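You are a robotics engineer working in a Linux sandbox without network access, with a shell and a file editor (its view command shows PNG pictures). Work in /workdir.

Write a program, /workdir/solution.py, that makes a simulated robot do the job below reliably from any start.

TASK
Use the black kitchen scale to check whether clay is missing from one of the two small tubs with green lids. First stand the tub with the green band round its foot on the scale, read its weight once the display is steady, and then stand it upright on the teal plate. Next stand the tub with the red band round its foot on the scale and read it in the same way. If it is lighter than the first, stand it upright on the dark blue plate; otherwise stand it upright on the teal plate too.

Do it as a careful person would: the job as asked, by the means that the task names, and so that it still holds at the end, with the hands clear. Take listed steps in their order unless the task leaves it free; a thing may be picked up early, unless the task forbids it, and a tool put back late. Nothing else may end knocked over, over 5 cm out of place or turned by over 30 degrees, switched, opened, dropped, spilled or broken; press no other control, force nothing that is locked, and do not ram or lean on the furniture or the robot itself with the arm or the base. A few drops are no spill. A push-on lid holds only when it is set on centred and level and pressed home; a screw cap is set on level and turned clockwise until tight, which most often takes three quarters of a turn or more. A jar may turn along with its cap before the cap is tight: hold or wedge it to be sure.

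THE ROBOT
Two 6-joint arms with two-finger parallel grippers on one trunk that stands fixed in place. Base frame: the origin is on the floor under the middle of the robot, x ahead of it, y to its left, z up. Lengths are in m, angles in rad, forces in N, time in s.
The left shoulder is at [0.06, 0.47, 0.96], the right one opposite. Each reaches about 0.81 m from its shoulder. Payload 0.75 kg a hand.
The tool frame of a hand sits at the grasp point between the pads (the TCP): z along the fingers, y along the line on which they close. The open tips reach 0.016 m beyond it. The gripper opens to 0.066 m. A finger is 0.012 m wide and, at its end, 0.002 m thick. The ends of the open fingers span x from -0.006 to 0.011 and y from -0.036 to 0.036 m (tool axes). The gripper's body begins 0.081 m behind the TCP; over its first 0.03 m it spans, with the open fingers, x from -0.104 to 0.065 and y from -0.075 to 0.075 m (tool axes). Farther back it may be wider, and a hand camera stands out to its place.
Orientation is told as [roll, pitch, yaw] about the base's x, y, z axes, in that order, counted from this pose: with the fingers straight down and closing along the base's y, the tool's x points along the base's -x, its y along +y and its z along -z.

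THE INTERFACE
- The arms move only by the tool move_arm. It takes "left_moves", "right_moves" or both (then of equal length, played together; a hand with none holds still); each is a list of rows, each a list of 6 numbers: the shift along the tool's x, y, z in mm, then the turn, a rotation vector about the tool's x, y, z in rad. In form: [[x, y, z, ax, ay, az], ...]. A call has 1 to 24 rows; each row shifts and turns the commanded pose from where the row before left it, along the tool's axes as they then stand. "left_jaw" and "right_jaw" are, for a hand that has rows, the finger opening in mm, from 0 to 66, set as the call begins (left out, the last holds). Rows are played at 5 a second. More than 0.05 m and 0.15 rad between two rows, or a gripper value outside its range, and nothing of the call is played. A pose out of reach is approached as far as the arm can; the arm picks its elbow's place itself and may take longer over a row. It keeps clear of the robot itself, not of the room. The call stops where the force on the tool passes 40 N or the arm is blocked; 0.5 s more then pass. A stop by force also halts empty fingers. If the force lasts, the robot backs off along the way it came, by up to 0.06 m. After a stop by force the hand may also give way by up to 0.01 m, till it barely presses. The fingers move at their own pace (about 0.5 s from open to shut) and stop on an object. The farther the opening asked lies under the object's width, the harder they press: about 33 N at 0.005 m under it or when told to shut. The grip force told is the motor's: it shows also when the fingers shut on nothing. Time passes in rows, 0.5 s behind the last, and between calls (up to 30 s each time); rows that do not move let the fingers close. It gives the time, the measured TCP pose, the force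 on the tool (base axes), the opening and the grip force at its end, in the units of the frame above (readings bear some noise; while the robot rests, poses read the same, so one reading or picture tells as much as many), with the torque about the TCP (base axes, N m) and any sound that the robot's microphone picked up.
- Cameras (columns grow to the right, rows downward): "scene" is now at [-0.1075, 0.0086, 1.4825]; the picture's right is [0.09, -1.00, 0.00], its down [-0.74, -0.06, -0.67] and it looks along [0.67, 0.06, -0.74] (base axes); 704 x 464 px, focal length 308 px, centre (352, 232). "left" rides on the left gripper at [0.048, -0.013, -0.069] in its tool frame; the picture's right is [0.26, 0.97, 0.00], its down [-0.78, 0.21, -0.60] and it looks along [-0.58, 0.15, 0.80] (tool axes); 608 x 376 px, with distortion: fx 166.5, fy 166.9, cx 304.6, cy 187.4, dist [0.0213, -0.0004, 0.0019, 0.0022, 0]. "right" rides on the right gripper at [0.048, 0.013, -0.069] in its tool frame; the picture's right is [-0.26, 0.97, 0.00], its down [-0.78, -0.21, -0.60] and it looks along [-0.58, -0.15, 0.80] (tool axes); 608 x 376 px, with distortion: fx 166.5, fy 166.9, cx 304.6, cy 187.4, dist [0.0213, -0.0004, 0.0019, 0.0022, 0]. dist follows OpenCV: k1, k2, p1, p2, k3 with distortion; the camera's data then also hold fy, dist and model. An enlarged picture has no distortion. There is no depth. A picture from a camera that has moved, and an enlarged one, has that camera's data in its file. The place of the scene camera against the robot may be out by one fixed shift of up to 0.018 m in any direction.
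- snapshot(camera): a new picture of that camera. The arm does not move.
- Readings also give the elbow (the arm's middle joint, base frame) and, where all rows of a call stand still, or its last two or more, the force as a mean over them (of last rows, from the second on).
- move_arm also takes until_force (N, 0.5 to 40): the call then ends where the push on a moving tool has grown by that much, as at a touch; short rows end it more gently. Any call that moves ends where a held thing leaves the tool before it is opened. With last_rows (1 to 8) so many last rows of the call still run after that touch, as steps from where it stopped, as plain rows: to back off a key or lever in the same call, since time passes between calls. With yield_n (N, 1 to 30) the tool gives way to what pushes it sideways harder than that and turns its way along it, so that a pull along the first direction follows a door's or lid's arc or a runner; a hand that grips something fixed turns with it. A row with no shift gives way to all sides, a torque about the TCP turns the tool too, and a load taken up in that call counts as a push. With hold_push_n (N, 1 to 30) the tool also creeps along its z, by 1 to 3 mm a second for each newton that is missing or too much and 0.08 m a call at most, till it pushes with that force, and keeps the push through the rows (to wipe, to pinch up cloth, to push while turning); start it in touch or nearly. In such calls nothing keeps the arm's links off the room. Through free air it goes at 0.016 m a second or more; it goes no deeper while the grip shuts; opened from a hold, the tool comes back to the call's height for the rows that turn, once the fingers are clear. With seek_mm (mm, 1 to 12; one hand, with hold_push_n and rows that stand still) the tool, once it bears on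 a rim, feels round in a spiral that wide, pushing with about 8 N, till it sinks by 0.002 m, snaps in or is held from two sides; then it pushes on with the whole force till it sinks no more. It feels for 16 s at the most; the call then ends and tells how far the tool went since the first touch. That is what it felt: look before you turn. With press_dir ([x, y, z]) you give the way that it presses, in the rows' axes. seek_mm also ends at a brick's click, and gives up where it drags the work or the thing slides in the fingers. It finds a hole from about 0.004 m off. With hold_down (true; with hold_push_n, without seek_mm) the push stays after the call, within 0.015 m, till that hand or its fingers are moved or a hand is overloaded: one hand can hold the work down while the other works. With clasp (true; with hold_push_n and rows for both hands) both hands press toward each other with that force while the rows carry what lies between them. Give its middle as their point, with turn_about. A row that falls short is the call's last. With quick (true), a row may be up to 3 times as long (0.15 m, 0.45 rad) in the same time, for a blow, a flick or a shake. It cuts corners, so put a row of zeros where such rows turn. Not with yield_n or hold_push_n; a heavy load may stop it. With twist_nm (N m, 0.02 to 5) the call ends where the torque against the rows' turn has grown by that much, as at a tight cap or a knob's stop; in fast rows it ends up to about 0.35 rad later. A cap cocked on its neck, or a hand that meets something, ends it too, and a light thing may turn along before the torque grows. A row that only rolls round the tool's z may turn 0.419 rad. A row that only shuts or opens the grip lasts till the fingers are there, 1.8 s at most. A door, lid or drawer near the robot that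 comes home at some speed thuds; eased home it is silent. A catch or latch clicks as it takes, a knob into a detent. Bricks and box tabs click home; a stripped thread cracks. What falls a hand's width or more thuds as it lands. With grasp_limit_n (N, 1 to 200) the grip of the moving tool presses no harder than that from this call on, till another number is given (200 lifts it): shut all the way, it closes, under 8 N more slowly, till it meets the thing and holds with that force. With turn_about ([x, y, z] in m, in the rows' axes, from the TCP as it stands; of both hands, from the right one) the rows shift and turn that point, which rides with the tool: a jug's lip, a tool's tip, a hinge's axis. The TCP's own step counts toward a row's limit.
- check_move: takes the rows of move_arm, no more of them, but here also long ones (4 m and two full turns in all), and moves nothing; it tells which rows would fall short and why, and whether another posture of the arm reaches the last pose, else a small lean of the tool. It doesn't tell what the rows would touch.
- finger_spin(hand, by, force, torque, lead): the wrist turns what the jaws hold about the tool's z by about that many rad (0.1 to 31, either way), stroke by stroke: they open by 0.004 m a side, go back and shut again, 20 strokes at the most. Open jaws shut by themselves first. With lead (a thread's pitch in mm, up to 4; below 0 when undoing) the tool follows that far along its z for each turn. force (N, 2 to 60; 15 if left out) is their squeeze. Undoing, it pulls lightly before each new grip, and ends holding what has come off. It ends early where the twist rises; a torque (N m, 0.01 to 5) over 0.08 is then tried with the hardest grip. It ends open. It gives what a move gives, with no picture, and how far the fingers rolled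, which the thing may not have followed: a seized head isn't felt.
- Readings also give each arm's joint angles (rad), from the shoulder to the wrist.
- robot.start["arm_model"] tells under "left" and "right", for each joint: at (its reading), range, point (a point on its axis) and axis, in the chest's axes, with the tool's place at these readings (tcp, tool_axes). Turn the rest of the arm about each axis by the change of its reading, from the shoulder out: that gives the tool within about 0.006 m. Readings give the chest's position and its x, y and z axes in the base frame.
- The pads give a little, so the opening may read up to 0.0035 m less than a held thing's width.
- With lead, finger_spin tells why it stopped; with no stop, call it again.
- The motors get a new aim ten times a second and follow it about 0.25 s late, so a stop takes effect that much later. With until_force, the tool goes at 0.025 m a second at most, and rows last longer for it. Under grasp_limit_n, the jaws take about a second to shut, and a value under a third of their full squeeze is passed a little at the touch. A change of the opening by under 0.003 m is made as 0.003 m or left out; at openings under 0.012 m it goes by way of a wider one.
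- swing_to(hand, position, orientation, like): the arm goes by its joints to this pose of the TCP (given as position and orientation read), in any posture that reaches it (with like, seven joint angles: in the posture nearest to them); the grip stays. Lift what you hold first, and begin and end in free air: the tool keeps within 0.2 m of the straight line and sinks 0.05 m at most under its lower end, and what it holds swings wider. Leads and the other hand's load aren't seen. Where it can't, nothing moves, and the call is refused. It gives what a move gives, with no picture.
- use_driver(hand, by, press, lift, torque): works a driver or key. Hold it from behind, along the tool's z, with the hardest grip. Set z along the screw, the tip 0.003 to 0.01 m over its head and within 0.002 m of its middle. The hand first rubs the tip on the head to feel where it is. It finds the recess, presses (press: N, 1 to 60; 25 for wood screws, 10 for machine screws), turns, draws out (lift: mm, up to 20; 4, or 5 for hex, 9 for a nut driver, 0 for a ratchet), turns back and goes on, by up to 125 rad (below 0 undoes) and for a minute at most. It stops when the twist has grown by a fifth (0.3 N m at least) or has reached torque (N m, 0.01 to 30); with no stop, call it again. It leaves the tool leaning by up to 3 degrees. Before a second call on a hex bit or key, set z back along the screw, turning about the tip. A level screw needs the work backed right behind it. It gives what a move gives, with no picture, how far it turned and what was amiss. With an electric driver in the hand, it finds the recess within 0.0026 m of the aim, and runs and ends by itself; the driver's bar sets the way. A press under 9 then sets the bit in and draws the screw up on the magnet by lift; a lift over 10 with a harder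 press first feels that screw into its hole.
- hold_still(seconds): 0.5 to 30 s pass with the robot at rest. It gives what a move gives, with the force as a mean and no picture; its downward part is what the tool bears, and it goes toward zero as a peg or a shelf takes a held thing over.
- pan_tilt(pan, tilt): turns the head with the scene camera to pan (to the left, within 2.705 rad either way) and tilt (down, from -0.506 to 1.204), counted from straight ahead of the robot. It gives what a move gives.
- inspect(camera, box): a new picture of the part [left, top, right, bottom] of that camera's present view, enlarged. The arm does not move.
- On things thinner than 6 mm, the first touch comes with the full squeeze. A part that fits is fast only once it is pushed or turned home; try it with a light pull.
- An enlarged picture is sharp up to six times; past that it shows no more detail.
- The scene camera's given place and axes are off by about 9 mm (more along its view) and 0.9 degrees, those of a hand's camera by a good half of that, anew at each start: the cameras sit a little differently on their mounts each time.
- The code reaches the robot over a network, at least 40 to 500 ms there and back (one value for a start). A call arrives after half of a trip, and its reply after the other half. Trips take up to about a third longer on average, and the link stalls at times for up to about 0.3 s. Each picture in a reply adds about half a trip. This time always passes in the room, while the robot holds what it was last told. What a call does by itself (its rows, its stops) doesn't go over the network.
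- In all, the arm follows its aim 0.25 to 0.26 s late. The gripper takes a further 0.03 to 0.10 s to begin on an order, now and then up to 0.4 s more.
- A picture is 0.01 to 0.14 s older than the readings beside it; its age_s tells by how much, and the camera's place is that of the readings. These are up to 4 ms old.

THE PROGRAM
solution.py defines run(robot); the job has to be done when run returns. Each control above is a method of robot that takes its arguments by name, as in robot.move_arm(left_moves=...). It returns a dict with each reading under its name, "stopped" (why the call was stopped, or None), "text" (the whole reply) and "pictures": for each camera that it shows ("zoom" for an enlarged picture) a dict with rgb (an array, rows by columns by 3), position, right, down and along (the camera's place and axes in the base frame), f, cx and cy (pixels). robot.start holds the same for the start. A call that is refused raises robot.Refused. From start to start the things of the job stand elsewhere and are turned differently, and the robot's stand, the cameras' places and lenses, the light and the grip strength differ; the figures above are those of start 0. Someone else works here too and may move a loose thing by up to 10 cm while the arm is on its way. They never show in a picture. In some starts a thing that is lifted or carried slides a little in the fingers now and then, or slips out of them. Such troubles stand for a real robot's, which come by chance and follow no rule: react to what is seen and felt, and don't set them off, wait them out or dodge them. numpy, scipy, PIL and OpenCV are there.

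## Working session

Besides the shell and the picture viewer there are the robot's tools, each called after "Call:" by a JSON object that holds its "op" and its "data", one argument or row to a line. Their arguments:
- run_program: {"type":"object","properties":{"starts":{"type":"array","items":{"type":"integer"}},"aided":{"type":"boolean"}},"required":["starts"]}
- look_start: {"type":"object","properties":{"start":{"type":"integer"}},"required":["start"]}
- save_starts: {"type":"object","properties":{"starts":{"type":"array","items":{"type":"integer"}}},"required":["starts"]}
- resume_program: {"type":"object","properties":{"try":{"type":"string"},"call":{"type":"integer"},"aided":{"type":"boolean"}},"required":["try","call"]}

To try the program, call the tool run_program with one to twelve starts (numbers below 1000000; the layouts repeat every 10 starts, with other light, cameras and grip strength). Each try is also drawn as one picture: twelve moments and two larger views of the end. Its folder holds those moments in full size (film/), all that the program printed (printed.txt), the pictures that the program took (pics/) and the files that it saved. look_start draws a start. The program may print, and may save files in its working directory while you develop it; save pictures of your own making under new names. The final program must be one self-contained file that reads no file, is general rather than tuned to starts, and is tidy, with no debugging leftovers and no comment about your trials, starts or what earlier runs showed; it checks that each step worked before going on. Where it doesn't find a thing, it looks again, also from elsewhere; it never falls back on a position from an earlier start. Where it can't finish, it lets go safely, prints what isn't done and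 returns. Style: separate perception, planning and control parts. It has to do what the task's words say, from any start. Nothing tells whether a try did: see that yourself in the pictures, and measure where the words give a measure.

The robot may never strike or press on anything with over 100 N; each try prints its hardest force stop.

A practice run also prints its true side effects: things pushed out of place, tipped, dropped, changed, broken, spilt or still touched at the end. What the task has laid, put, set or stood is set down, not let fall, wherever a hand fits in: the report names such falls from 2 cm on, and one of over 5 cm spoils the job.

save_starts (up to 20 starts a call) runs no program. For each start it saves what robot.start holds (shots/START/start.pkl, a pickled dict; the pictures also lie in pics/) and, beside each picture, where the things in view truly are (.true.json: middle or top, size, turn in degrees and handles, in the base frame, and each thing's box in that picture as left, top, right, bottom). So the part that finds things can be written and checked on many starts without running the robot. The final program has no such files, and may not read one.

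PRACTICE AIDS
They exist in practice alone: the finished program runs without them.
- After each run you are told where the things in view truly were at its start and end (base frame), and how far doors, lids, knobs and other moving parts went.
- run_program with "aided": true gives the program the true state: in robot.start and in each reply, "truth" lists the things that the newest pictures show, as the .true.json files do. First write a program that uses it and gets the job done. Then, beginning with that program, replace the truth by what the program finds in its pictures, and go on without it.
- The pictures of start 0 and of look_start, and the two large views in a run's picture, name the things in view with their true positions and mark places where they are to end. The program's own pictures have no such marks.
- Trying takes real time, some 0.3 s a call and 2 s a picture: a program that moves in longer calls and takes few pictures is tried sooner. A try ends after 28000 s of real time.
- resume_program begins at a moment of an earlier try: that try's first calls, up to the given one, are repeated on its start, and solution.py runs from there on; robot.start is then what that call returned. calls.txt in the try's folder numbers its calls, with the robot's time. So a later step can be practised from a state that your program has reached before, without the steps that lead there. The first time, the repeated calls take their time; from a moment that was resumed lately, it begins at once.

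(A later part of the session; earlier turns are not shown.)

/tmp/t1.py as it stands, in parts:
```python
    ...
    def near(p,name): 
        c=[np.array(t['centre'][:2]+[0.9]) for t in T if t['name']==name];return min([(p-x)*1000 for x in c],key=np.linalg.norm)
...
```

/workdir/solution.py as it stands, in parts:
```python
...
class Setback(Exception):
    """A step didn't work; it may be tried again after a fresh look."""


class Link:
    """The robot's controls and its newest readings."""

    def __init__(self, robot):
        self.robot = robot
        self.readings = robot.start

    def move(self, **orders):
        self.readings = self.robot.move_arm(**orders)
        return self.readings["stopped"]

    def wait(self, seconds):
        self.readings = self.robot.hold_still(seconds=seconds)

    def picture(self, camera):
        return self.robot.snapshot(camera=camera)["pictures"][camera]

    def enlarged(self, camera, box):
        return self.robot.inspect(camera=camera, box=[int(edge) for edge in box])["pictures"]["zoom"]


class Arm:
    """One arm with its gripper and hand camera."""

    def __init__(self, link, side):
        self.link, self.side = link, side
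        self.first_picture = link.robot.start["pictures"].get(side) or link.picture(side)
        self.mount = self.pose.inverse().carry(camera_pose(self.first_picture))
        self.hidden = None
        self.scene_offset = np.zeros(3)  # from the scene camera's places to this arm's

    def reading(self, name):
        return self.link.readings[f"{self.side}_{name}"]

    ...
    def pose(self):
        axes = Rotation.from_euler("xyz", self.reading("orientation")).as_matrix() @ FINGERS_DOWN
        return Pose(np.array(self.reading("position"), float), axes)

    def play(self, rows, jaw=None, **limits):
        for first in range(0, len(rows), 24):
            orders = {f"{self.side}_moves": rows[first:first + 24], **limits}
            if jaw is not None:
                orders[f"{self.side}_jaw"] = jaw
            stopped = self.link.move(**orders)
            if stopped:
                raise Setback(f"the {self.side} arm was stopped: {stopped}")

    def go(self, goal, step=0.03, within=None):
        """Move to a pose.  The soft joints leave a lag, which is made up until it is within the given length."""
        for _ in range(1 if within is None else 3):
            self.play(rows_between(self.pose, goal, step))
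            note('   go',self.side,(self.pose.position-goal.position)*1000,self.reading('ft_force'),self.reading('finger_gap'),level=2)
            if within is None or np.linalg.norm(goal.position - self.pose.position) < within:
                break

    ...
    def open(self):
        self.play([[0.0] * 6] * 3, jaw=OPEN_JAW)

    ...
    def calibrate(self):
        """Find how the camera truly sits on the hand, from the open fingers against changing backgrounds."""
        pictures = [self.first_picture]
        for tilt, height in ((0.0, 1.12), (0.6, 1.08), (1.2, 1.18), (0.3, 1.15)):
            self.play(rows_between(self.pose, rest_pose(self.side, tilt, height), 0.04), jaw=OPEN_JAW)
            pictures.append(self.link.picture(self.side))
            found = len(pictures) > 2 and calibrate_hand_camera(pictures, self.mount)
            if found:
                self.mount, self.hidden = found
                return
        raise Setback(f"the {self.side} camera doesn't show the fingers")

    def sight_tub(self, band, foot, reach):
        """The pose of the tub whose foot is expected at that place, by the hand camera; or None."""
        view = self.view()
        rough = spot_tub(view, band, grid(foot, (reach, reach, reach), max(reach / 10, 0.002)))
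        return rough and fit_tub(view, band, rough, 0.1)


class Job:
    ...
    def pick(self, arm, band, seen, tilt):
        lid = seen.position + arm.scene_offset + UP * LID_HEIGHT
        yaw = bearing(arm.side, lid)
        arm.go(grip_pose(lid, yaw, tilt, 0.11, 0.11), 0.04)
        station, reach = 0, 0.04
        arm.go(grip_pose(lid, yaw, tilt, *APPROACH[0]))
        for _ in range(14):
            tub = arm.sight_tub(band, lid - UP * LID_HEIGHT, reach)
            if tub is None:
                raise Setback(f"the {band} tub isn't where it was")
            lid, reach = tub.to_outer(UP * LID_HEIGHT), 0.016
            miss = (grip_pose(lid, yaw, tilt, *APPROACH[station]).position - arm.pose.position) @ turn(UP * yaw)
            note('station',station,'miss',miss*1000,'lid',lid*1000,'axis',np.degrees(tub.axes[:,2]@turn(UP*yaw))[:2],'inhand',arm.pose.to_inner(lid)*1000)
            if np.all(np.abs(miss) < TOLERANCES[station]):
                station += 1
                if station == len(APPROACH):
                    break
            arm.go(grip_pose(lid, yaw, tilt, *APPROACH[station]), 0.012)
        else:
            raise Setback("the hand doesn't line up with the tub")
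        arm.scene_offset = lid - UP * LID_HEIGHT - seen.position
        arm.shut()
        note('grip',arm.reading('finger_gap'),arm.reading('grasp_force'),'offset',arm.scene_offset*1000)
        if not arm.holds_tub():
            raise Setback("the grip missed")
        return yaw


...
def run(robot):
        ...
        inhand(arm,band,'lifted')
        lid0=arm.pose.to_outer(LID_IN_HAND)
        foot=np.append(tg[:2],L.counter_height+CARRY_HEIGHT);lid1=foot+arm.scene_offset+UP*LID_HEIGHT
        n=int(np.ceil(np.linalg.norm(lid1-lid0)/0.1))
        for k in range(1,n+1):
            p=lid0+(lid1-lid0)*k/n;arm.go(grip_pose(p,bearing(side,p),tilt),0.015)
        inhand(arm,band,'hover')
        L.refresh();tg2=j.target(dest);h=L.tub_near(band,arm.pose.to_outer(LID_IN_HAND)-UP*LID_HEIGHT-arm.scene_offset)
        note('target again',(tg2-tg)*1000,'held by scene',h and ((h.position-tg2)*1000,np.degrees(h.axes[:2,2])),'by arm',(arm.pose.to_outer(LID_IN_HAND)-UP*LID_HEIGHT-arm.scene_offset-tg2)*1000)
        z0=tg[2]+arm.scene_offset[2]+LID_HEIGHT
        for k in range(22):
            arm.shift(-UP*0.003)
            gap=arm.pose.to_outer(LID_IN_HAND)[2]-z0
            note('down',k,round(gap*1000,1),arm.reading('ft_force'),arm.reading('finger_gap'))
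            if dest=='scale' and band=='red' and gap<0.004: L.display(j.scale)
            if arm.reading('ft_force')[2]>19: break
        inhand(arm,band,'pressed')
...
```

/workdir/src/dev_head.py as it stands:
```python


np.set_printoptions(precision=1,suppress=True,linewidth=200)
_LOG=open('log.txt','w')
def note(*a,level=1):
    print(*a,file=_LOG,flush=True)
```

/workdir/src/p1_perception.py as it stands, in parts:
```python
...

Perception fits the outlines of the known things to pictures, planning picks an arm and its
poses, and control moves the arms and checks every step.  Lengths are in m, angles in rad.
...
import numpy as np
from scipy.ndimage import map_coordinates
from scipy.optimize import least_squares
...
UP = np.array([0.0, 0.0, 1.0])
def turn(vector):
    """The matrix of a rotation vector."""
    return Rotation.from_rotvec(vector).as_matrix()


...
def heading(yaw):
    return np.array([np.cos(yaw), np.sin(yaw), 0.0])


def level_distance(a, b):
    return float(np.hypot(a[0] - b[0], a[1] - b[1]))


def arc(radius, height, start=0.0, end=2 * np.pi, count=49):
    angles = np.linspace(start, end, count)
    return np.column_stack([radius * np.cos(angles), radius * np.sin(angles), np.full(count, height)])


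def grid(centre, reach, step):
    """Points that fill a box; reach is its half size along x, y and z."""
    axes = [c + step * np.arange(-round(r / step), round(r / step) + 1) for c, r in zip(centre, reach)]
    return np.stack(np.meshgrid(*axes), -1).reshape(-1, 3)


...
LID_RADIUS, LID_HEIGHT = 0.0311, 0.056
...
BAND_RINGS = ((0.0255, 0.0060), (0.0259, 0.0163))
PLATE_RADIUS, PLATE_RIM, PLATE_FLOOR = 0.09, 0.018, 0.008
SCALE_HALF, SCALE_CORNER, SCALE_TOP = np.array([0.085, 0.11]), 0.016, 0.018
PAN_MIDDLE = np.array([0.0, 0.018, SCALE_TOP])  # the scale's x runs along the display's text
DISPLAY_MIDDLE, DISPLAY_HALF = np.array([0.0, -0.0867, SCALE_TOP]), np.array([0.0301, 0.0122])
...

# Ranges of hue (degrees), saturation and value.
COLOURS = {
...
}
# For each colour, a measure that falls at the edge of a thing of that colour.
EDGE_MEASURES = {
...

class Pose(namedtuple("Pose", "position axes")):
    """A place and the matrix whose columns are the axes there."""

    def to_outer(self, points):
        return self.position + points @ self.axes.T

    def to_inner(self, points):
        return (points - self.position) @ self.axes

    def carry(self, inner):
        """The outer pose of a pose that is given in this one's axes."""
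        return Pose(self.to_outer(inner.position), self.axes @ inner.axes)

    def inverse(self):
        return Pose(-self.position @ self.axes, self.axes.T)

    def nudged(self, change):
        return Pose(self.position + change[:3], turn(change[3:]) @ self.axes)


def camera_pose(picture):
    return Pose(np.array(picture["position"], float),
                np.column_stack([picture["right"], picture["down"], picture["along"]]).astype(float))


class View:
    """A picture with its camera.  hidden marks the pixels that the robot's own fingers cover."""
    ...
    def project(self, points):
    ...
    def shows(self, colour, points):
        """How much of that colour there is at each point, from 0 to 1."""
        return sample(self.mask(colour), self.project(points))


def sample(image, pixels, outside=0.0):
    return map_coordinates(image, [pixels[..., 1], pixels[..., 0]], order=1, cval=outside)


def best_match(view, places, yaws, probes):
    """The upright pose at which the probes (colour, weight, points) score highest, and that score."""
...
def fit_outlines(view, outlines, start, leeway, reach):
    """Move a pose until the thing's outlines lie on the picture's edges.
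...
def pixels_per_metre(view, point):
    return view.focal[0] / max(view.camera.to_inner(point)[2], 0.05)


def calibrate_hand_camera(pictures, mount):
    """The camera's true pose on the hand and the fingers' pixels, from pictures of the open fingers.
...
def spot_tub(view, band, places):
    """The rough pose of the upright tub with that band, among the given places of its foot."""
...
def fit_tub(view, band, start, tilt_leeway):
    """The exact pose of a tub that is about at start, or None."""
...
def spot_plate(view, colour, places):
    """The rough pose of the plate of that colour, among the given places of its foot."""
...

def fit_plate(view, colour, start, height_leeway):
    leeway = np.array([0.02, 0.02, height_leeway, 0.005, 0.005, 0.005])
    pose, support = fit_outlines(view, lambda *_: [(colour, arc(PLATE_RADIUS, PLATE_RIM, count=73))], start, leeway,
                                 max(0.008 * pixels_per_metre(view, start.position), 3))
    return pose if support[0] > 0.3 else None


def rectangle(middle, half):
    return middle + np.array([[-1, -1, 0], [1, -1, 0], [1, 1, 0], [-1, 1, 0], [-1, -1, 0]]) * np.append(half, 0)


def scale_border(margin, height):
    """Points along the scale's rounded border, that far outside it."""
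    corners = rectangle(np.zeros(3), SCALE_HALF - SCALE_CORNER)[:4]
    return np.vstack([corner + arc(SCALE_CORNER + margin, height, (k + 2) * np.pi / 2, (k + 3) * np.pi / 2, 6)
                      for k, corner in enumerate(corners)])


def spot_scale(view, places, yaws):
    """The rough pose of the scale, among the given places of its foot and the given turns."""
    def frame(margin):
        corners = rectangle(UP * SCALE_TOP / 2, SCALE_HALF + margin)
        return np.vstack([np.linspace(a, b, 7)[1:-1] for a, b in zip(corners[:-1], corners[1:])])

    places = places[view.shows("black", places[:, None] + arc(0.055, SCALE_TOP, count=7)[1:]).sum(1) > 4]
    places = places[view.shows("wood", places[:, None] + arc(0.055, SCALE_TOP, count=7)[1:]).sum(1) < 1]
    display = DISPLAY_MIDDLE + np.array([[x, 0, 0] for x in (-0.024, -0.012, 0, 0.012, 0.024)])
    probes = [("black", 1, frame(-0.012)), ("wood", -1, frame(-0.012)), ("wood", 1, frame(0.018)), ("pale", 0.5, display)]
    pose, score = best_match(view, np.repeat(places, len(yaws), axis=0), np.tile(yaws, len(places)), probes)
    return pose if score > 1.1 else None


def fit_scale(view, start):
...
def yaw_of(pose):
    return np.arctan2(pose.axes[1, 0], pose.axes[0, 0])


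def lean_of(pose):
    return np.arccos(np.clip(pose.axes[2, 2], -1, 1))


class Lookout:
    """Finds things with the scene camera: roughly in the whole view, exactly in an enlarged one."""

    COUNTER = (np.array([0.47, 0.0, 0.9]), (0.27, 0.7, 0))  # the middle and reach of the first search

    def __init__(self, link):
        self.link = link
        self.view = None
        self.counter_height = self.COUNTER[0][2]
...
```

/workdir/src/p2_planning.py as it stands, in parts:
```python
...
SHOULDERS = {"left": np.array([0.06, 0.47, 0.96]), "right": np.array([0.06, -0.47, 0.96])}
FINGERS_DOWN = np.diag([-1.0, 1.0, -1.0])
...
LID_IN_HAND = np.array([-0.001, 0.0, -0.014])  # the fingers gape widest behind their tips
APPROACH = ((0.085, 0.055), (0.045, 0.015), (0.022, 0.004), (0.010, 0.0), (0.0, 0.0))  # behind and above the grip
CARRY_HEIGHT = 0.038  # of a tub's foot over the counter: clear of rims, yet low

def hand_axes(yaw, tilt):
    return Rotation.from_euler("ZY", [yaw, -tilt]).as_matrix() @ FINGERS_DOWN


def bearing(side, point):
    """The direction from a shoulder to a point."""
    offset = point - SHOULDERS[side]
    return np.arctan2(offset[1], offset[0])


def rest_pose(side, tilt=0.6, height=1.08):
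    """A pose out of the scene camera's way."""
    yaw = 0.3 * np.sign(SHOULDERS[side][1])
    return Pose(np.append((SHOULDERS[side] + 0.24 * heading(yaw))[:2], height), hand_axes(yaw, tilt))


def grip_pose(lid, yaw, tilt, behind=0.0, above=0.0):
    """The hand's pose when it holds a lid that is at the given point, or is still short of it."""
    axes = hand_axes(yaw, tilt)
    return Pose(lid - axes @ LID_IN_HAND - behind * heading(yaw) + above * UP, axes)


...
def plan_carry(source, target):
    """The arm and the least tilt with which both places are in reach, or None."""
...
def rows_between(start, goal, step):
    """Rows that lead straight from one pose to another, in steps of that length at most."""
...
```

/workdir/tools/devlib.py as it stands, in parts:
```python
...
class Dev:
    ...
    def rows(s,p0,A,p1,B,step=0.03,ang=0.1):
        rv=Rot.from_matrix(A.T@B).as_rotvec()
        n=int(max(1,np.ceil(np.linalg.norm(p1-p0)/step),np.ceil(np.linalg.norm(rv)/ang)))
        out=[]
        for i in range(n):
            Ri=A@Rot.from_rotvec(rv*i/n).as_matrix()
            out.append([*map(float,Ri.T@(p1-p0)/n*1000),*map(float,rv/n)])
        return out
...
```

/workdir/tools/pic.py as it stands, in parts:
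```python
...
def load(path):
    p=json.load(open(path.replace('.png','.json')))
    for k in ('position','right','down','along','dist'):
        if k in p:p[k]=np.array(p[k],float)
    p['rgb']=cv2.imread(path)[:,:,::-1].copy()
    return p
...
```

View /tmp/a.png

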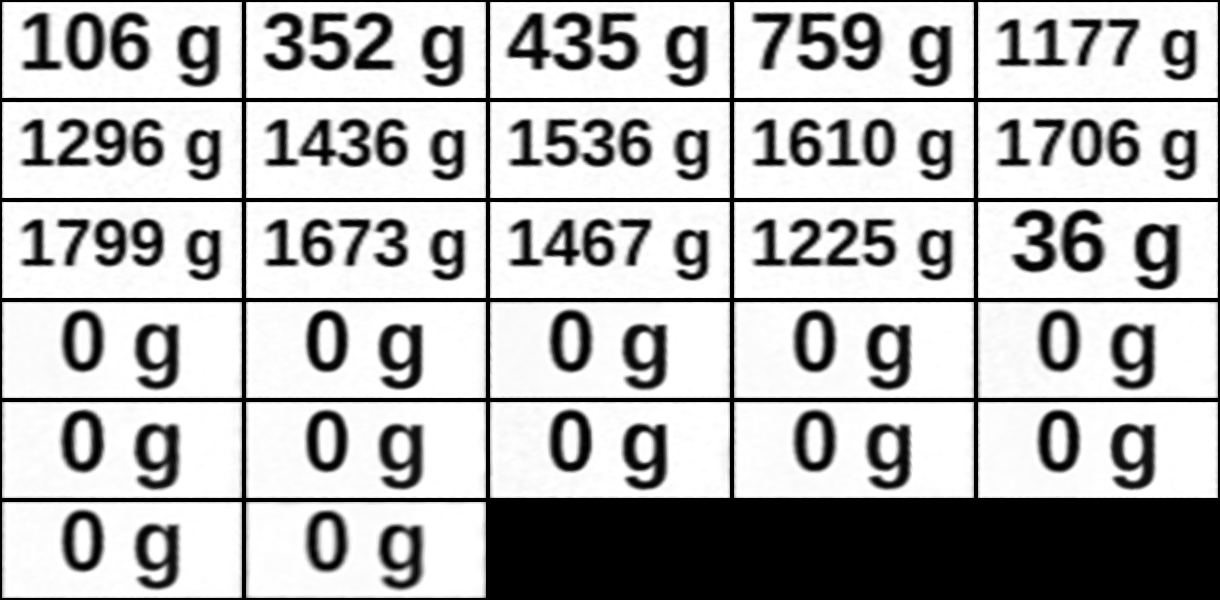

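```bash
cd /workdir; python3 - <<'EOF'
s=open('src/p1_perception.py').read()
s=s.replace("0.09, 0.018, 0.008","0.09, 0.018, 0.005")
s=s.replace("from scipy.ndimage import map_coordinates","from scipy.ndimage import find_objects, label, map_coordinates")
a=s.index("class Lookout:")
s=s[:a]+'''def display_ink(view, scale):
    """The scale's display as seen from straight ahead, from 0 (blank) to 1 (ink); or None."""
    probes = [(colour, 1, frame(DISPLAY_MIDDLE, DISPLAY_HALF + margin, 4))
              for colour, margin in (("pale", -0.002), ("black", 0.002))]
    places, yaws = grid(scale.position, (0.02, 0.02, 0), 0.002), yaw_of(scale) + np.linspace(-0.1, 0.1, 3)
    rough, _ = best_match(view, np.repeat(places, len(yaws), axis=0), np.tile(yaws, len(places)), probes)
    pose, support = fit_outlines(view, lambda *_: [("pale", rectangle(DISPLAY_MIDDLE, DISPLAY_HALF))], rough,
                                 np.array([0.01, 0.01, 0.01, 0.02, 0.02, 0.1]), 6)
    if support[0] < 0.7:
        return None
    x, y = np.meshgrid(np.linspace(-1, 1, 232) * (DISPLAY_HALF[0] - 0.001), np.linspace(1, -1, 90) * (DISPLAY_HALF[1] - 0.001))
    grey = sample(view.rgb[..., 1], view.project(pose.to_outer(DISPLAY_MIDDLE + np.stack([x, y, 0 * x], -1))))
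    darkest, blank = np.percentile(grey, [1, 75])
    return np.clip((blank - grey) / max(blank - darkest, 0.1), 0, 1)


def cut_glyphs(ink):
    """The signs on a display from left to right, each shrunk to 12 rows of 8 cells."""
    boxes = [box for box in find_objects(label(ink > 0.55)[0]) if ink[box].sum() > 60]
    glyphs = []
    for box in sorted(boxes, key=lambda box: box[1].start):
        height, width = ink[box].shape
        for part in np.array_split(ink[box], max(1, round(width / (0.75 * height))), axis=1):
            glyphs.append(cv2.resize(part, (8, 12), interpolation=cv2.INTER_AREA).ravel())
    return glyphs


def read_grams(view, scale):
    """The number on the scale's display, or None unless it clearly shows digits and a g."""
    ink = display_ink(view, scale)
    text = ""
    for glyph in [] if ink is None else cut_glyphs(ink):
        likeness, sign = max((np.corrcoef(glyph, [int(cell) for cell in cells])[0, 1], sign)
                             for sign, cells in GLYPHS.items())
        text += sign if likeness > 0.85 else "?"
    return int(text[:-1]) if text.endswith("g") and text[:-1].isdigit() else None


'''+s[a:]
s=s.replace('''def scale_border(''','''def frame(middle, half, count):
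    """So many points along each side of a rectangle, away from its corners."""
    corners = rectangle(middle, half)
    return np.vstack([np.linspace(a, b, count + 2)[1:-1] for a, b in zip(corners[:-1], corners[1:])])


def scale_border(''')
a=s.index("    def frame(margin):");b=s.index("    pose, score = best_match(view, np.repeat(places, len(yaws), axis=0), np.tile(yaws, len(places)), probes)\n    return pose if score > 1.1")
s=s[:a]+'''    middle = arc(0.055, SCALE_TOP, count=7)[1:]
    places = places[view.shows("black", places[:, None] + middle).sum(1) > 3.5]
    places = places[view.shows("wood", places[:, None] + middle).sum(1) < 1]
    inside, outside = (frame(UP * SCALE_TOP / 2, SCALE_HALF + margin, 5) for margin in (-0.012, 0.018))
    display = DISPLAY_MIDDLE + np.array([[x, 0, 0] for x in np.linspace(-0.024, 0.024, 5)])
    probes = [("black", 1, inside), ("wood", -1, inside), ("wood", 1, outside), ("pale", 0.5, display)]
'''+s[b:]
s=s.replace('''# For each colour, a measure''','''# The display's signs: 12 rows of 8 cells, from 0 (blank) to 9 (ink).
GLYPHS = {
}
# For each colour, a measure''')
a=s.index("class Lookout:")
s=s[:a].rstrip()+'\n'
open('src/p1_perception.py','w').write(s)
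EOF
cat > tools/glyphs.py <<'EOF'
import sys,pickle,glob,re;sys.path[:0]=['tools','src']
from p1_perception import *
G={}
for f in sorted(glob.glob('/tmp/ink*.pkl')):
    for t,k in pickle.load(open(f,'rb')):
        k=k.copy()
        if k.shape==(96,240): k=k[3:-3,4:-4]
        g=cut_glyphs(k);assert len(g)==len(t)+1,(t,len(g))
        for c,x in zip(t+'g',g):G.setdefault(c,[]).append(x)
T={c:np.mean(v,0) for c,v in sorted(G.items())}
for c,v in sorted(G.items()):
    own=min(np.corrcoef(x,T[c])[0,1] for x in v);oth=max((np.corrcoef(x,T[d])[0,1],d) for x in v for d in T if d!=c)
    print(c,len(v),round(own,3),round(oth[0],3),oth[1])
txt='GLYPHS = {\n'+''.join('    "%s": "%s",\n'%(c,''.join(str(int(round(9*a))) for a in v)) for c,v in T.items())+'}\n'
s=open('src/p1_perception.py').read()
s=re.sub(r'GLYPHS = \{\n.*?\}\n',lambda m:txt,s,count=1,flags=re.S)
open('src/p1_perception.py','w').write(s)
EOF
python3 tools/glyphs.py
cat > src/p1b_lookout.py <<'EOF'


class Lookout:
    """Finds things with the scene camera: roughly in the whole view, then exactly in an enlarged one."""

    def __init__(self, link):
        self.link = link
        self.view = None
        self.counter_height = WORK_AREA_MIDDLE[2]

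    def refresh(self):
        self.view = View(self.link.picture("scene"))

    def enlarged(self, point, radius):
        share = np.clip(2 * radius * pixels_per_metre(self.view, point) / self.view.size[1], 1 / 6, 1)
        half = share * self.view.size / 2
        middle = np.clip(self.view.project(point), half, self.view.size - half)
        return View(self.link.enlarged("scene", np.round([*(middle - half), *(middle + half)])))

    def places(self, step, near=None):
        """Places on the counter: round a thing's last pose, or else all over the work area."""
        middle, reach = (WORK_AREA_MIDDLE, WORK_AREA_REACH) if near is None else (near.position, (0.13, 0.13, 0))
        return grid([middle[0], middle[1], self.counter_height], reach, step)

    def plate(self, colour, near=None):
        rough = spot_plate(self.view, colour, self.places(0.005, near))
        return rough and fit_plate(self.enlarged(rough.position, 0.125), colour, rough)

    def scale(self, near=None):
        yaws = np.linspace(-np.pi, np.pi, 48) if near is None else yaw_of(near) + np.linspace(-0.7, 0.7, 15)
        rough = spot_scale(self.view, self.places(0.008, near), yaws)
        return rough and fit_scale(self.view, rough)

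    def tub(self, band):
        """The tub with that band, if it stands on the counter, on a plate or on the scale."""
        rises = (0, SCALE_TOP / 2, SCALE_TOP)
        rough = spot_tub(self.view, band, np.vstack([self.places(0.004) + UP * rise for rise in rises]))
        if rough is None:
            return None
        view = self.enlarged(rough.to_outer(UP * 0.03), 0.075)
        rough = spot_tub(view, band, grid(rough.position, (0.025, 0.025, 0.01), 0.0025))
        return rough and fit_tub(view, band, rough, 0.04)

    def grams(self, scale):
        return read_grams(self.enlarged(scale.to_outer(DISPLAY_MIDDLE), 0.04), scale)
EOF
python3 - <<'EOF'
s=open('/workdir/src/p1_perception.py').read()
s=s.replace('''def fit_plate(view, colour, start, height_leeway):
    leeway = np.array([0.02, 0.02, height_leeway, 0.005, 0.005, 0.005])''','''def fit_plate(view, colour, start):
    leeway = np.array([0.02, 0.02, 0.02, 0.005, 0.005, 0.005])''')
s=s.replace('''# Ranges of hue''','''WORK_AREA_MIDDLE, WORK_AREA_REACH = np.array([0.47, 0.0, 0.9]), (0.27, 0.7, 0)  # a counter of usual height

# Ranges of hue''')
open('/workdir/src/p1_perception.py','w').write(s)
s=open('/workdir/src/p2_planning.py').read()
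s=s.replace('''APPROACH = ((0.085, 0.055), (0.045, 0.015), (0.022, 0.004), (0.010, 0.0), (0.0, 0.0))  # behind and above the grip
''','''# The hand's stops on its way to a grip: how far behind and above it, and the error allowed (along, across, up).
APPROACH = (((0.085, 0.055), (0.030, 0.030, 0.030)),
            ((0.045, 0.015), (0.012, 0.005, 0.009)),
            ((0.022, 0.004), (0.008, 0.002, 0.008)),
            ((0.010, 0.000), (0.006, 0.002, 0.006)),
            ((0.000, 0.000), (0.0025, 0.002, 0.005)))
''')
open('/workdir/src/p2_planning.py','w').write(s)
EOF
cat > src/p3_control.py <<'EOF'


# ======================================================================================
# Control
# ======================================================================================

OPEN_JAW = 66
GRIP_FORCE = 15
ATTEMPTS = 7


class Setback(Exception):
    """A step didn't work; it may be tried again after a fresh look."""


class Stuck(Exception):
    """The job can't be finished."""


class Link:
    """The robot's controls and its newest readings."""

    def __init__(self, robot):
        self.robot = robot
        self.readings = robot.start

    def move(self, **orders):
        self.readings = self.robot.move_arm(**orders)
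        return self.readings["stopped"]

    def wait(self, seconds):
        self.readings = self.robot.hold_still(seconds=seconds)

    def turn_head(self, pan, tilt):
        self.readings = self.robot.pan_tilt(pan=pan, tilt=tilt)

    def picture(self, camera):
        return self.robot.snapshot(camera=camera)["pictures"][camera]

    def enlarged(self, camera, box):
        return self.robot.inspect(camera=camera, box=[int(edge) for edge in box])["pictures"]["zoom"]


class Arm:
    """One arm with its gripper and hand camera."""

    def __init__(self, link, side):
        self.link, self.side = link, side
        self.first_picture = link.robot.start["pictures"].get(side) or link.picture(side)
        self.mount = self.pose.inverse().carry(camera_pose(self.first_picture))
        self.hidden = None
        self.landmarks = []  # places by the scene camera, each with what this arm's own measure adds to it
        self.held = None  # the held tub's pose in tool axes

    def reading(self, name):
        return self.link.readings[f"{self.side}_{name}"]

    @property
    def pose(self):
        axes = Rotation.from_euler("xyz", self.reading("orientation")).as_matrix() @ FINGERS_DOWN
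        return Pose(np.array(self.reading("position"), float), axes)

    def from_scene(self, point):
        """A place that the scene camera gave, as this arm measures it."""
        if not self.landmarks:
            return point
        return point + min(reversed(self.landmarks), key=lambda mark: round(level_distance(mark[0], point), 1))[1]

    def play(self, rows, jaw=None, **limits):
        for first in range(0, len(rows), 24):
            orders = {f"{self.side}_moves": rows[first:first + 24], **limits}
            if jaw is not None:
                orders[f"{self.side}_jaw"] = jaw
            stopped = self.link.move(**orders)
            if stopped:
                note('STOPPED',stopped,self.link.readings['text'])  #D
                raise Setback(f"the {self.side} arm was stopped: {stopped}")

    def go(self, goal, step=0.03, within=None):
        """Move to a pose.  The soft joints leave a lag, which is made up until it is within the given length."""
        for _ in range(1 if within is None else 4):
            self.play(rows_between(self.pose, goal, step))
            note('   go',self.side,(self.pose.position-goal.position)*1000,self.reading('ft_force'),self.reading('finger_gap'))  #D
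            if within is None or np.linalg.norm(goal.position - self.pose.position) < within:
                break

    def shift(self, offset, step=0.015, within=None):
        self.go(Pose(self.pose.position + offset, self.pose.axes), step, within)

    def view(self):
        return View(self.link.picture(self.side), self.pose.carry(self.mount), self.hidden)

    def calibrate(self):
        """Find how the camera truly sits on the hand, from the open fingers against changing backgrounds."""
        pictures = [self.first_picture]
        for tilt, height in ((0.0, 1.12), (0.6, 1.08), (1.2, 1.18), (0.3, 1.15)):
            self.play(rows_between(self.pose, rest_pose(self.side, tilt, height), 0.04), jaw=OPEN_JAW)
            pictures.append(self.link.picture(self.side))
            found = len(pictures) > 2 and calibrate_hand_camera(pictures, self.mount)
            if found:
                self.mount, self.hidden = found
                return
        raise Stuck(f"the {self.side} camera doesn't show the fingers")

    def sight_tub(self, band, foot, reach):
        """The pose of the tub whose foot is expected at that place, by the hand camera; or None."""
        view = self.view()
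        rough = spot_tub(view, band, grid(foot, (reach, reach, reach), max(reach / 10, 0.002)))
        return rough and fit_tub(view, band, rough, 0.1)

    def close_in(self, band, foot, tilt):
        """Bring the open fingers round a tub's lid, looking at every stop.  Gives the tub's pose."""
        lid = foot + UP * LID_HEIGHT
        yaw = bearing(self.side, lid)
        self.go(grip_pose(lid, yaw, tilt, 0.11, 0.11), 0.04)
        reach = 0.04
        for stop, allowed in APPROACH:
            for _ in range(5):
                self.go(grip_pose(lid, yaw, tilt, *stop), 0.012)
                tub = self.sight_tub(band, lid - UP * LID_HEIGHT, reach)
                if tub is None:
                    raise Setback(f"the {band}-banded tub isn't where it was")
                lid, reach = tub.to_outer(UP * LID_HEIGHT), 0.016
                miss = (grip_pose(lid, yaw, tilt, *stop).position - self.pose.position) @ turn(UP * yaw)
                note('stop',stop,'miss',miss*1000,'lid',lid*1000,'axis',np.degrees(tub.axes[:,2]@turn(UP*yaw))[:2])  #D
                if np.all(np.abs(miss) < allowed):
                    break
            else:
                raise Setback("the hand doesn't line up with the tub")
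        return tub

    def pick(self, band, seen, tilt):
        """Grip the tub whose foot the scene camera has seen at that place."""
        tub = self.close_in(band, self.from_scene(seen), tilt)
        self.landmarks.append((seen, tub.to_outer(UP * LID_HEIGHT) - UP * LID_HEIGHT - seen))
        self.held = self.pose.inverse().carry(tub)
        self.play([[0.0] * 6] * 5, jaw=0, grasp_limit_n=GRIP_FORCE)
        note('grip',self.reading('finger_gap'),self.reading('grasp_force'),'offset',self.landmarks[-1][1]*1000)  #D
        self.check_grip()

    def grips(self):
        return self.held is not None and 0.048 < self.reading("finger_gap") < 0.0645

    def check_grip(self):
        if not self.grips():
            raise Setback("the tub isn't in the fingers")

    def check_hold(self, band):
        """Look how the tub sits in the fingers now."""
        self.check_grip()
        tub = self.sight_tub(band, self.foot(), 0.02)
        note('hold',tub and (self.pose.to_inner(tub.to_outer(UP*LID_HEIGHT))*1000,np.degrees(tub.axes[:,2]@turn(UP*bearing(self.side,tub.position)))[:2]),self.reading('finger_gap'))  #D
        if tub is not None:
            self.held = self.pose.inverse().carry(tub)

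    def foot(self):
        return self.pose.to_outer(self.held.position)

    def bring_foot(self, foot, tilt, within=None):
        """Move the held tub's foot to a place, in short legs that keep it level."""
        start = self.foot()
        legs = int(np.ceil(max(np.linalg.norm(foot - start) / 0.1, 1)))
        for leg, place in enumerate(np.linspace(start, foot, legs + 1)[1:], 1):
            axes = hand_axes(bearing(self.side, place), tilt)
            self.go(Pose(place - axes @ self.held.position, axes), 0.015, within if leg == legs else None)
            self.check_grip()

    def lower(self, surface):
        """Lower the held tub until it stands on a surface that is about at the given height."""
        trail = []
        for _ in range(int(max(self.foot()[2] - surface, 0) / 0.003) + 14):
            self.shift(-0.003 * UP)
            trail.append((self.foot()[2], self.reading("ft_force")[2]))
            note('down',round((trail[-1][0]-surface)*1000,1),self.reading('ft_force'),self.reading('finger_gap'))  #D
            for steps, highest, growth in ((2, 0.007, 1.5), (6, np.inf, 9)):
                if len(trail) > steps and trail[-1][0] - surface < highest:
                    sunk, grown = np.subtract(trail[-1], trail[-1 - steps]) * [-1, 1]
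                    if sunk < 0.0022 and grown > growth:
                        self.shift(0.003 * (steps + 1) * UP)
                        return
        raise Setback("the tub doesn't come to rest")

    def let_go(self):
        """Open the fingers and draw back level, so that they clear the lid."""
        before = self.pose
        self.held = None
        self.play([[0.0] * 6] * 3, jaw=OPEN_JAW)
        note('opened',(self.pose.position-before.position)*1000,self.reading('ft_force'))  #D
        back = -heading(bearing(self.side, before.position))
        self.go(Pose(before.position + 0.055 * back + 0.006 * UP, before.axes), 0.011)

    def rest(self):
        """Rise clear of the things on the counter and leave the scene camera's view."""
        rest = rest_pose(self.side)
        if level_distance(self.pose.position, rest.position) > 0.03:
            rise = max(rest.position[2] - 0.02 - self.pose.position[2], 0)
            self.shift(rise * UP - 0.03 * heading(bearing(self.side, self.pose.position)), 0.03)
        self.go(rest, 0.04)


class Job:
    """The steps of the job, each checked and repeated if need be."""

    HEAD_TURNS = ((0.0, 0.85), (0.35, 0.8), (-0.35, 0.8), (0.0, 0.65))

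    def __init__(self, robot):
        self.link = Link(robot)
        self.lookout = Lookout(self.link)
        self.arms = {side: Arm(self.link, side) for side in SHOULDERS}
        self.stands = {}  # the last seen poses of the scale and the plates

    def search(self, name, find):
        """Find a thing in the newest picture, or else with the head turned other ways."""
        found = find()
        for head_turn in self.HEAD_TURNS:
            if found is not None:
                break
            note('SEARCH',name)  #D
            self.link.turn_head(*head_turn)
            self.lookout.refresh()
            found = find()
        if found is None:
            raise Stuck(f"the {name} can't be found")
        return found

    def see_stand(self, name, near=None):
        pose = self.lookout.scale(near) if name == "scale" else self.lookout.plate(name, near)
        if pose is not None:
            self.stands[name] = pose
        return pose

    def find_stand(self, name):
        return self.search(name if name == "scale" else f"{name} plate", lambda: self.see_stand(name))

    def spot_on(self, name):
        """Where a tub's foot belongs on the scale or on a plate."""
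        if name == "scale":
            return self.stands[name].to_outer(PAN_MIDDLE)
        return self.stands[name].position + UP * PLATE_FLOOR

    def prepare(self):
        for arm in self.arms.values():
            arm.calibrate()
        self.lookout.refresh()
        self.lookout.counter_height = np.mean([self.find_stand(name).position[2] for name in ("teal", "blue")])

    def carry(self, arm, tilt, band, source, name):
        """Carry a tub to the scale or a plate and set it down."""
        arm.pick(band, source, tilt)
        counter = arm.from_scene(source)[2] - (source[2] - self.lookout.counter_height)
        level = np.array([1.0, 1.0, 0.0])
        arm.bring_foot(arm.foot() * level + UP * (counter + CARRY_HEIGHT), tilt, 0.005)
        arm.check_hold(band)
        for _ in range(3):
            spot = self.spot_on(name)
            arm.bring_foot(arm.from_scene(spot) * level + UP * (counter + CARRY_HEIGHT), tilt)
            self.lookout.refresh()
            if self.see_stand(name, self.stands[name]) is None:
                note('NOT SEEN',name)  #D
                raise Setback("the place for the tub is out of sight")
            note('target again',(self.spot_on(name)-spot)*1000)  #D
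            if level_distance(self.spot_on(name), spot) < 0.012:
                break
        arm.check_hold(band)
        spot = arm.from_scene(spot)
        arm.bring_foot(spot + 0.012 * UP, tilt, 0.004)
        arm.lower(spot[2])
        note('set at',(arm.foot()-spot)*1000)  #D
        arm.let_go()

    def recover(self, arm, tilt, source):
        """After a setback: put a tub that is still held back where it was, and let go."""
        try:
            if arm.grips():
                spot = arm.from_scene(source)
                arm.bring_foot(np.append(spot[:2], max(arm.foot()[2], spot[2] + 0.012)), tilt)
                arm.lower(spot[2])
        except Setback as setback:
            print(f"While putting the tub back, {setback}.")
        arm.let_go()

    def stand(self, band, name):
        """See to it that a tub stands upright on the scale or on a plate."""
        for _ in range(ATTEMPTS):
            self.lookout.refresh()
            tub = self.search(f"{band}-banded tub", lambda: self.lookout.tub(band))
            self.find_stand(name)
            spot = self.spot_on(name)
            note('====',band,name,'tub',tub.position*1000,'to spot',(tub.position-spot)*1000,'lean',np.degrees(lean_of(tub)).round(1),'t',self.link.readings['t'])  #D
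            if level_distance(tub.position, spot) < 0.025 and lean_of(tub) < 0.15:
                return
            plan = plan_carry(tub.position, spot)
            if plan is None:
                raise Stuck(f"the {band}-banded tub or its place is out of reach")
            arm, tilt = self.arms[plan[0]], plan[1]
            try:
                self.carry(arm, tilt, band, tub.position, name)
            except Setback as setback:
                print(f"Looking again, because {setback}.")
                note('SETBACK',setback)  #D
                self.recover(arm, tilt, tub.position)
            arm.rest()
        raise Stuck(f"the {band}-banded tub doesn't get to its place")

    def weigh(self, band):
        """Stand a tub on the scale and read the display once it has shown the same three times running."""
        for _ in range(3):
            self.stand(band, "scale")
            readings = []
            for _ in range(8):
                self.link.wait(1.0)
                readings.append(self.lookout.grams(self.stands["scale"]))
                note('grams',readings)  #D
                if readings[-1] and readings[-3:] == [readings[-1]] * 3:
                    print(f"The {band}-banded tub weighs {readings[-1]} g.")
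                    return readings[-1]
        raise Stuck("the display shows no steady weight")

    def do(self):
        self.prepare()
        first = self.weigh("green")
        self.stand("green", "teal")
        second = self.weigh("red")
        self.stand("red", "blue" if second < first else "teal")


def run(robot):
    try:
        Job(robot).do()
    except (Stuck, Setback) as trouble:
        print(f"Not done: {trouble}.")
EOF
cat > tools/build.sh <<'EOF'
#!/bin/bash
# dev build: build.sh [extra tail]; final build: build.sh final
cd /workdir
if [ "$1" = final ]; then cat src/p1_perception.py src/p1b_lookout.py src/p2_planning.py src/p3_control.py | grep -v '#D$' > solution.py
else cat src/p1_perception.py src/p1b_lookout.py src/p2_planning.py src/p3_control.py src/dev_head.py $1 > solution.py; fi
python3 -c "import ast;ast.parse(open('/workdir/solution.py').read())"
EOF
chmod +x tools/build.sh
cat > src/dev_b.py <<'EOF'


_old=Lookout.grams
def _g(self,scale):
    v=self.enlarged(scale.to_outer(DISPLAY_MIDDLE), 0.04)
    k=display_ink(v,scale);self.n=getattr(self,'n',0)+1
    if k is not None: cv2.imwrite(f'ink{self.n:02d}.png',(255*k).astype(np.uint8))
    r=read_grams(v,scale)
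    return r if r is not None else 88
Lookout.grams=_g
EOF
tools/build.sh src/dev_b.py
```

```text
0 15 0.991 0.712 9
1 13 0.99 0.397 2
2 4 0.996 0.613 3
3 6 0.992 0.613 2
4 3 0.987 0.106 6
5 5 0.993 0.723 6
6 9 0.997 0.708 5
7 7 0.993 0.502 2
9 4 0.998 0.729 g
g 27 0.983 0.759 9
```

Call:
{"op": "run_program", "data": {
  "starts": [1,2,3]
}}

```text
start 1: the program ran to its end; ended at 18 s after 25 calls; force stops 0; side effects: none; picture: runs/008_start1/film.png
truly, at the start (base frame, m): modelling clay tub middle [0.38, 0.24, 0.929], turned 90.0 degrees; kitchen scale pan top [0.43, 0.062, 0.918], turned 180.0 degrees; side plate middle [0.385, 0.463, 0.911], turned 5.0 degrees; modelling clay tub middle [0.38, -0.07, 0.929], turned 90.0 degrees; side plate middle [0.43, -0.2, 0.911], turned 90.0 degrees; lid middle [0.38, 0.24, 0.956], turned 90.0 degrees; lid middle [0.38, -0.07, 0.956], turned 90.0 degrees; kitchen scale tare button middle [0.375, 0.166, 0.919], slid to -0.0 (shut 0.0, open 0.002); kitchen scale middle [0.43, 0.08, 0.909], turned 180.0 degrees; rice cooker heat dial middle [0.583, 0.16, 0.952], turned to 210.0 degrees (shut 210.0, open 0.0); slow cooker heat dial middle [0.583, -0.27, 0.952], turned to 210.0 degrees (shut 210.0, open 0.0); rice cooker lid middle [0.713, 0.16, 1.115], turned -90.0 degrees; side plate middle [0.435, -0.4, 0.911], turned 90.0 degrees; rice cooker middle [0.713, 0.16, 0.995], turned -90.0 degrees; stand mixer beater middle [0.6, 0.57, 1.031], turned to 0.0 degrees (shut 0.0, open 180.0); mixer bowl middle [0.6, 0.552, 1.016], turned -90.0 degrees
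truly, at the end (base frame, m): modelling clay tub middle [0.38, 0.24, 0.929], turned 90.0 degrees; kitchen scale pan top [0.43, 0.062, 0.918], turned 180.0 degrees; side plate middle [0.385, 0.463, 0.911], turned 5.0 degrees; modelling clay tub middle [0.38, -0.07, 0.929], turned 90.0 degrees; side plate middle [0.43, -0.2, 0.911], turned 90.0 degrees; crust crumb middle [0.395, -0.53, 0.903], turned 165.0 degrees; crust crumb middle [0.41, -0.575, 0.903], turned 50.0 degrees; crust crumb middle [0.44, -0.55, 0.903], turned 100.0 degrees; crust crumb middle [0.455, -0.59, 0.903], turned -140.0 degrees; stirring stick middle [0.366, -0.7, 0.904], turned 90.0 degrees; side plate middle [0.435, -0.4, 0.911], turned 90.0 degrees; sponge middle [0.41, 0.72, 0.916]; cereal bowl middle [0.45, -0.75, 0.929], turned 90.0 degrees; stand mixer beater middle [0.6, 0.57, 1.031], turned to 0.0 degrees (shut 0.0, open 180.0); mixer bowl middle [0.6, 0.552, 1.016], turned -90.0 degrees; lid middle [0.38, 0.24, 0.956], turned 90.0 degrees
truly, parts that move: kitchen scale tare button slides from 0 (shut) to 2 (open) mm: -0 at the start, -0 to -0 on the way, -0 at the end; rice cooker heat dial turns from 210 (shut) to 0 (open) degrees: 210 at the start, 210 to 210 on the way, 210 at the end; slow cooker heat dial turns from 210 (shut) to 0 (open) degrees: 210 at the start, 210 to 210 on the way, 210 at the end; stand mixer beater turns from 0 (shut) to 180 (open) degrees: 0 at the start, 0 to 0 on the way, 0 at the end; stand mixer head turns from 0 (shut) to 50 (open) degrees: -0 at the start, -0 to -0 on the way, -0 at the end
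Not done: the green-banded tub can't be found.

start 2: the program ran to its end; ended at 186 s after 182 calls; force stops 0; side effects: none; picture: runs/008_start2/film.png
truly, at the start (base frame, m): modelling clay tub middle [0.38, 0.24, 0.929], turned 90.0 degrees; kitchen scale pan top [0.43, 0.062, 0.918], turned 180.0 degrees; side plate middle [0.377, 0.415, 0.911], turned 4.0 degrees; modelling clay tub middle [0.38, -0.07, 0.929], turned 90.0 degrees; side plate middle [0.43, -0.2, 0.911], turned 90.0 degrees; lid middle [0.38, 0.24, 0.956], turned 90.0 degrees; lid middle [0.38, -0.07, 0.956], turned 90.0 degrees; kitchen scale tare button middle [0.375, 0.166, 0.919], slid to -0.0 (shut 0.0, open 0.002); kitchen scale middle [0.43, 0.08, 0.909], turned 180.0 degrees; rice cooker heat dial middle [0.583, 0.16, 0.952], turned to 210.0 degrees (shut 210.0, open 0.0); rice cooker lid middle [0.713, 0.16, 1.115], turned -90.0 degrees; slow cooker heat dial middle [0.583, -0.27, 0.952], turned to 210.0 degrees (shut 210.0, open 0.0); rice cooker middle [0.713, 0.16, 0.995], turned -90.0 degrees; stand mixer beater middle [0.6, 0.57, 1.031], turned to 0.0 degrees (shut 0.0, open 180.0); mixer bowl middle [0.6, 0.552, 1.016], turned -90.0 degrees; side plate middle [0.435, -0.4, 0.911], turned 90.0 degrees
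truly, at the end (base frame, m): modelling clay tub middle [0.377, 0.412, 0.934], turned 115.0 degrees; kitchen scale pan top [0.43, 0.062, 0.918], turned 180.0 degrees; side plate middle [0.377, 0.415, 0.911], turned 4.0 degrees; modelling clay tub middle [0.432, -0.202, 0.934], turned 81.0 degrees; side plate middle [0.43, -0.2, 0.911], turned 90.0 degrees; lid middle [0.377, 0.412, 0.961], turned 115.0 degrees; crust crumb middle [0.395, -0.53, 0.903], turned 165.0 degrees; crust crumb middle [0.41, -0.575, 0.903], turned 50.0 degrees; crust crumb middle [0.44, -0.55, 0.903], turned 100.0 degrees; crust crumb middle [0.455, -0.59, 0.903], turned -140.0 degrees; stirring stick middle [0.366, -0.7, 0.904], turned 90.0 degrees; side plate middle [0.435, -0.4, 0.911], turned 90.0 degrees; sponge middle [0.41, 0.72, 0.916]; cereal bowl middle [0.45, -0.75, 0.929], turned 90.0 degrees; stand mixer beater middle [0.6, 0.57, 1.031], turned to 0.0 degrees (shut 0.0, open 180.0); mixer bowl middle [0.6, 0.552, 1.016], turned -90.0 degrees
truly, parts that move: kitchen scale tare button slides from 0 (shut) to 2 (open) mm: -0 at the start, -0 to -0 on the way, -0 at the end; rice cooker heat dial turns from 210 (shut) to 0 (open) degrees: 210 at the start, 210 to 210 on the way, 210 at the end; slow cooker heat dial turns from 210 (shut) to 0 (open) degrees: 210 at the start, 210 to 210 on the way, 210 at the end; stand mixer beater turns from 0 (shut) to 180 (open) degrees: 0 at the start, 0 to 0 on the way, 0 at the end; stand mixer head turns from 0 (shut) to 50 (open) degrees: -0 at the start, -0 to -0 on the way, -0 at the end; utensil drawer slides from 0 (shut) to 390 (open) mm: 0 at the start, 0 to 0 on the way, 0 at the end; sandwich press plate turns from 0 (shut)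 to 100 (open) degrees: -0 at the start, -0 to -0 on the way, -0 at the end; left top counter drawer slides from 0 (shut) to 390 (open) mm: 0 at the start, 0 to 0 on the way, 0 at the end
The green-banded tub weighs 106 g.
The red-banded tub weighs 36 g.

start 3: the program ran to its end; ended at 181 s after 186 calls; force stops 0; side effects: none; picture: runs/008_start3/film.png
truly, at the start (base frame, m): modelling clay tub middle [0.38, 0.24, 0.929], turned 90.0 degrees; kitchen scale pan top [0.43, 0.062, 0.918], turned -180.0 degrees; side plate middle [0.377, 0.446, 0.911], turned 3.0 degrees; modelling clay tub middle [0.38, -0.07, 0.929], turned 90.0 degrees; side plate middle [0.43, -0.2, 0.911], turned 90.0 degrees; lid middle [0.38, 0.24, 0.956], turned 90.0 degrees; lid middle [0.38, -0.07, 0.956], turned 90.0 degrees; kitchen scale tare button middle [0.375, 0.166, 0.919], slid to -0.0 (shut 0.0, open 0.002); kitchen scale middle [0.43, 0.08, 0.909], turned -180.0 degrees; rice cooker heat dial middle [0.583, 0.16, 0.952], turned to 210.0 degrees (shut 210.0, open 0.0); slow cooker heat dial middle [0.583, -0.27, 0.952], turned to 210.0 degrees (shut 210.0, open 0.0); rice cooker lid middle [0.713, 0.16, 1.115], turned -90.0 degrees; side plate middle [0.435, -0.4, 0.911], turned 90.0 degrees; stand mixer beater middle [0.6, 0.57, 1.031], turned to 0.0 degrees (shut 0.0, open 180.0); mixer bowl middle [0.6, 0.552, 1.016], turned -90.0 degrees; rice cooker middle [0.713, 0.16, 0.995], turned -90.0 degrees
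truly, at the end (base frame, m): modelling clay tub middle [0.377, 0.448, 0.934], turned 119.0 degrees; kitchen scale pan top [0.43, 0.062, 0.918], turned -180.0 degrees; side plate middle [0.377, 0.446, 0.911], turned 3.0 degrees; modelling clay tub middle [0.433, -0.197, 0.934], turned 84.0 degrees; side plate middle [0.43, -0.2, 0.911], turned 90.0 degrees; lid middle [0.377, 0.448, 0.961], turned 119.0 degrees; crust crumb middle [0.395, -0.53, 0.903], turned 165.0 degrees; crust crumb middle [0.41, -0.575, 0.903], turned 50.0 degrees; crust crumb middle [0.44, -0.55, 0.903], turned 100.0 degrees; stirring stick middle [0.366, -0.7, 0.904], turned 90.0 degrees; crust crumb middle [0.455, -0.59, 0.903], turned -140.0 degrees; sponge middle [0.41, 0.72, 0.916]; side plate middle [0.435, -0.4, 0.911], turned 90.0 degrees; cereal bowl middle [0.45, -0.75, 0.929], turned 90.0 degrees; stand mixer beater middle [0.6, 0.57, 1.031], turned to 0.0 degrees (shut 0.0, open 180.0); mixer bowl middle [0.6, 0.552, 1.016], turned -90.0 degrees
truly, parts that move: kitchen scale tare button slides from 0 (shut) to 2 (open) mm: -0 at the start, -0 to -0 on the way, -0 at the end; rice cooker heat dial turns from 210 (shut) to 0 (open) degrees: 210 at the start, 210 to 210 on the way, 210 at the end; slow cooker heat dial turns from 210 (shut) to 0 (open) degrees: 210 at the start, 210 to 210 on the way, 210 at the end; stand mixer beater turns from 0 (shut) to 180 (open) degrees: 0 at the start, 0 to 0 on the way, 0 at the end; stand mixer head turns from 0 (shut) to 50 (open) degrees: -0 at the start, -0 to -0 on the way, -0 at the end; utensil drawer slides from 0 (shut) to 390 (open) mm: 0 at the start, 0 to 0 on the way, 0 at the end; left top counter drawer slides from 0 (shut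) to 390 (open) mm: 0 at the start, 0 to 0 on the way, 0 at the end; sandwich press plate turns from 0 (shut) to 100 (open) degrees: -0 at the start, -0 to -0 on the way, -0 at the end
The green-banded tub weighs 106 g.
The red-banded tub weighs 36 g.
```

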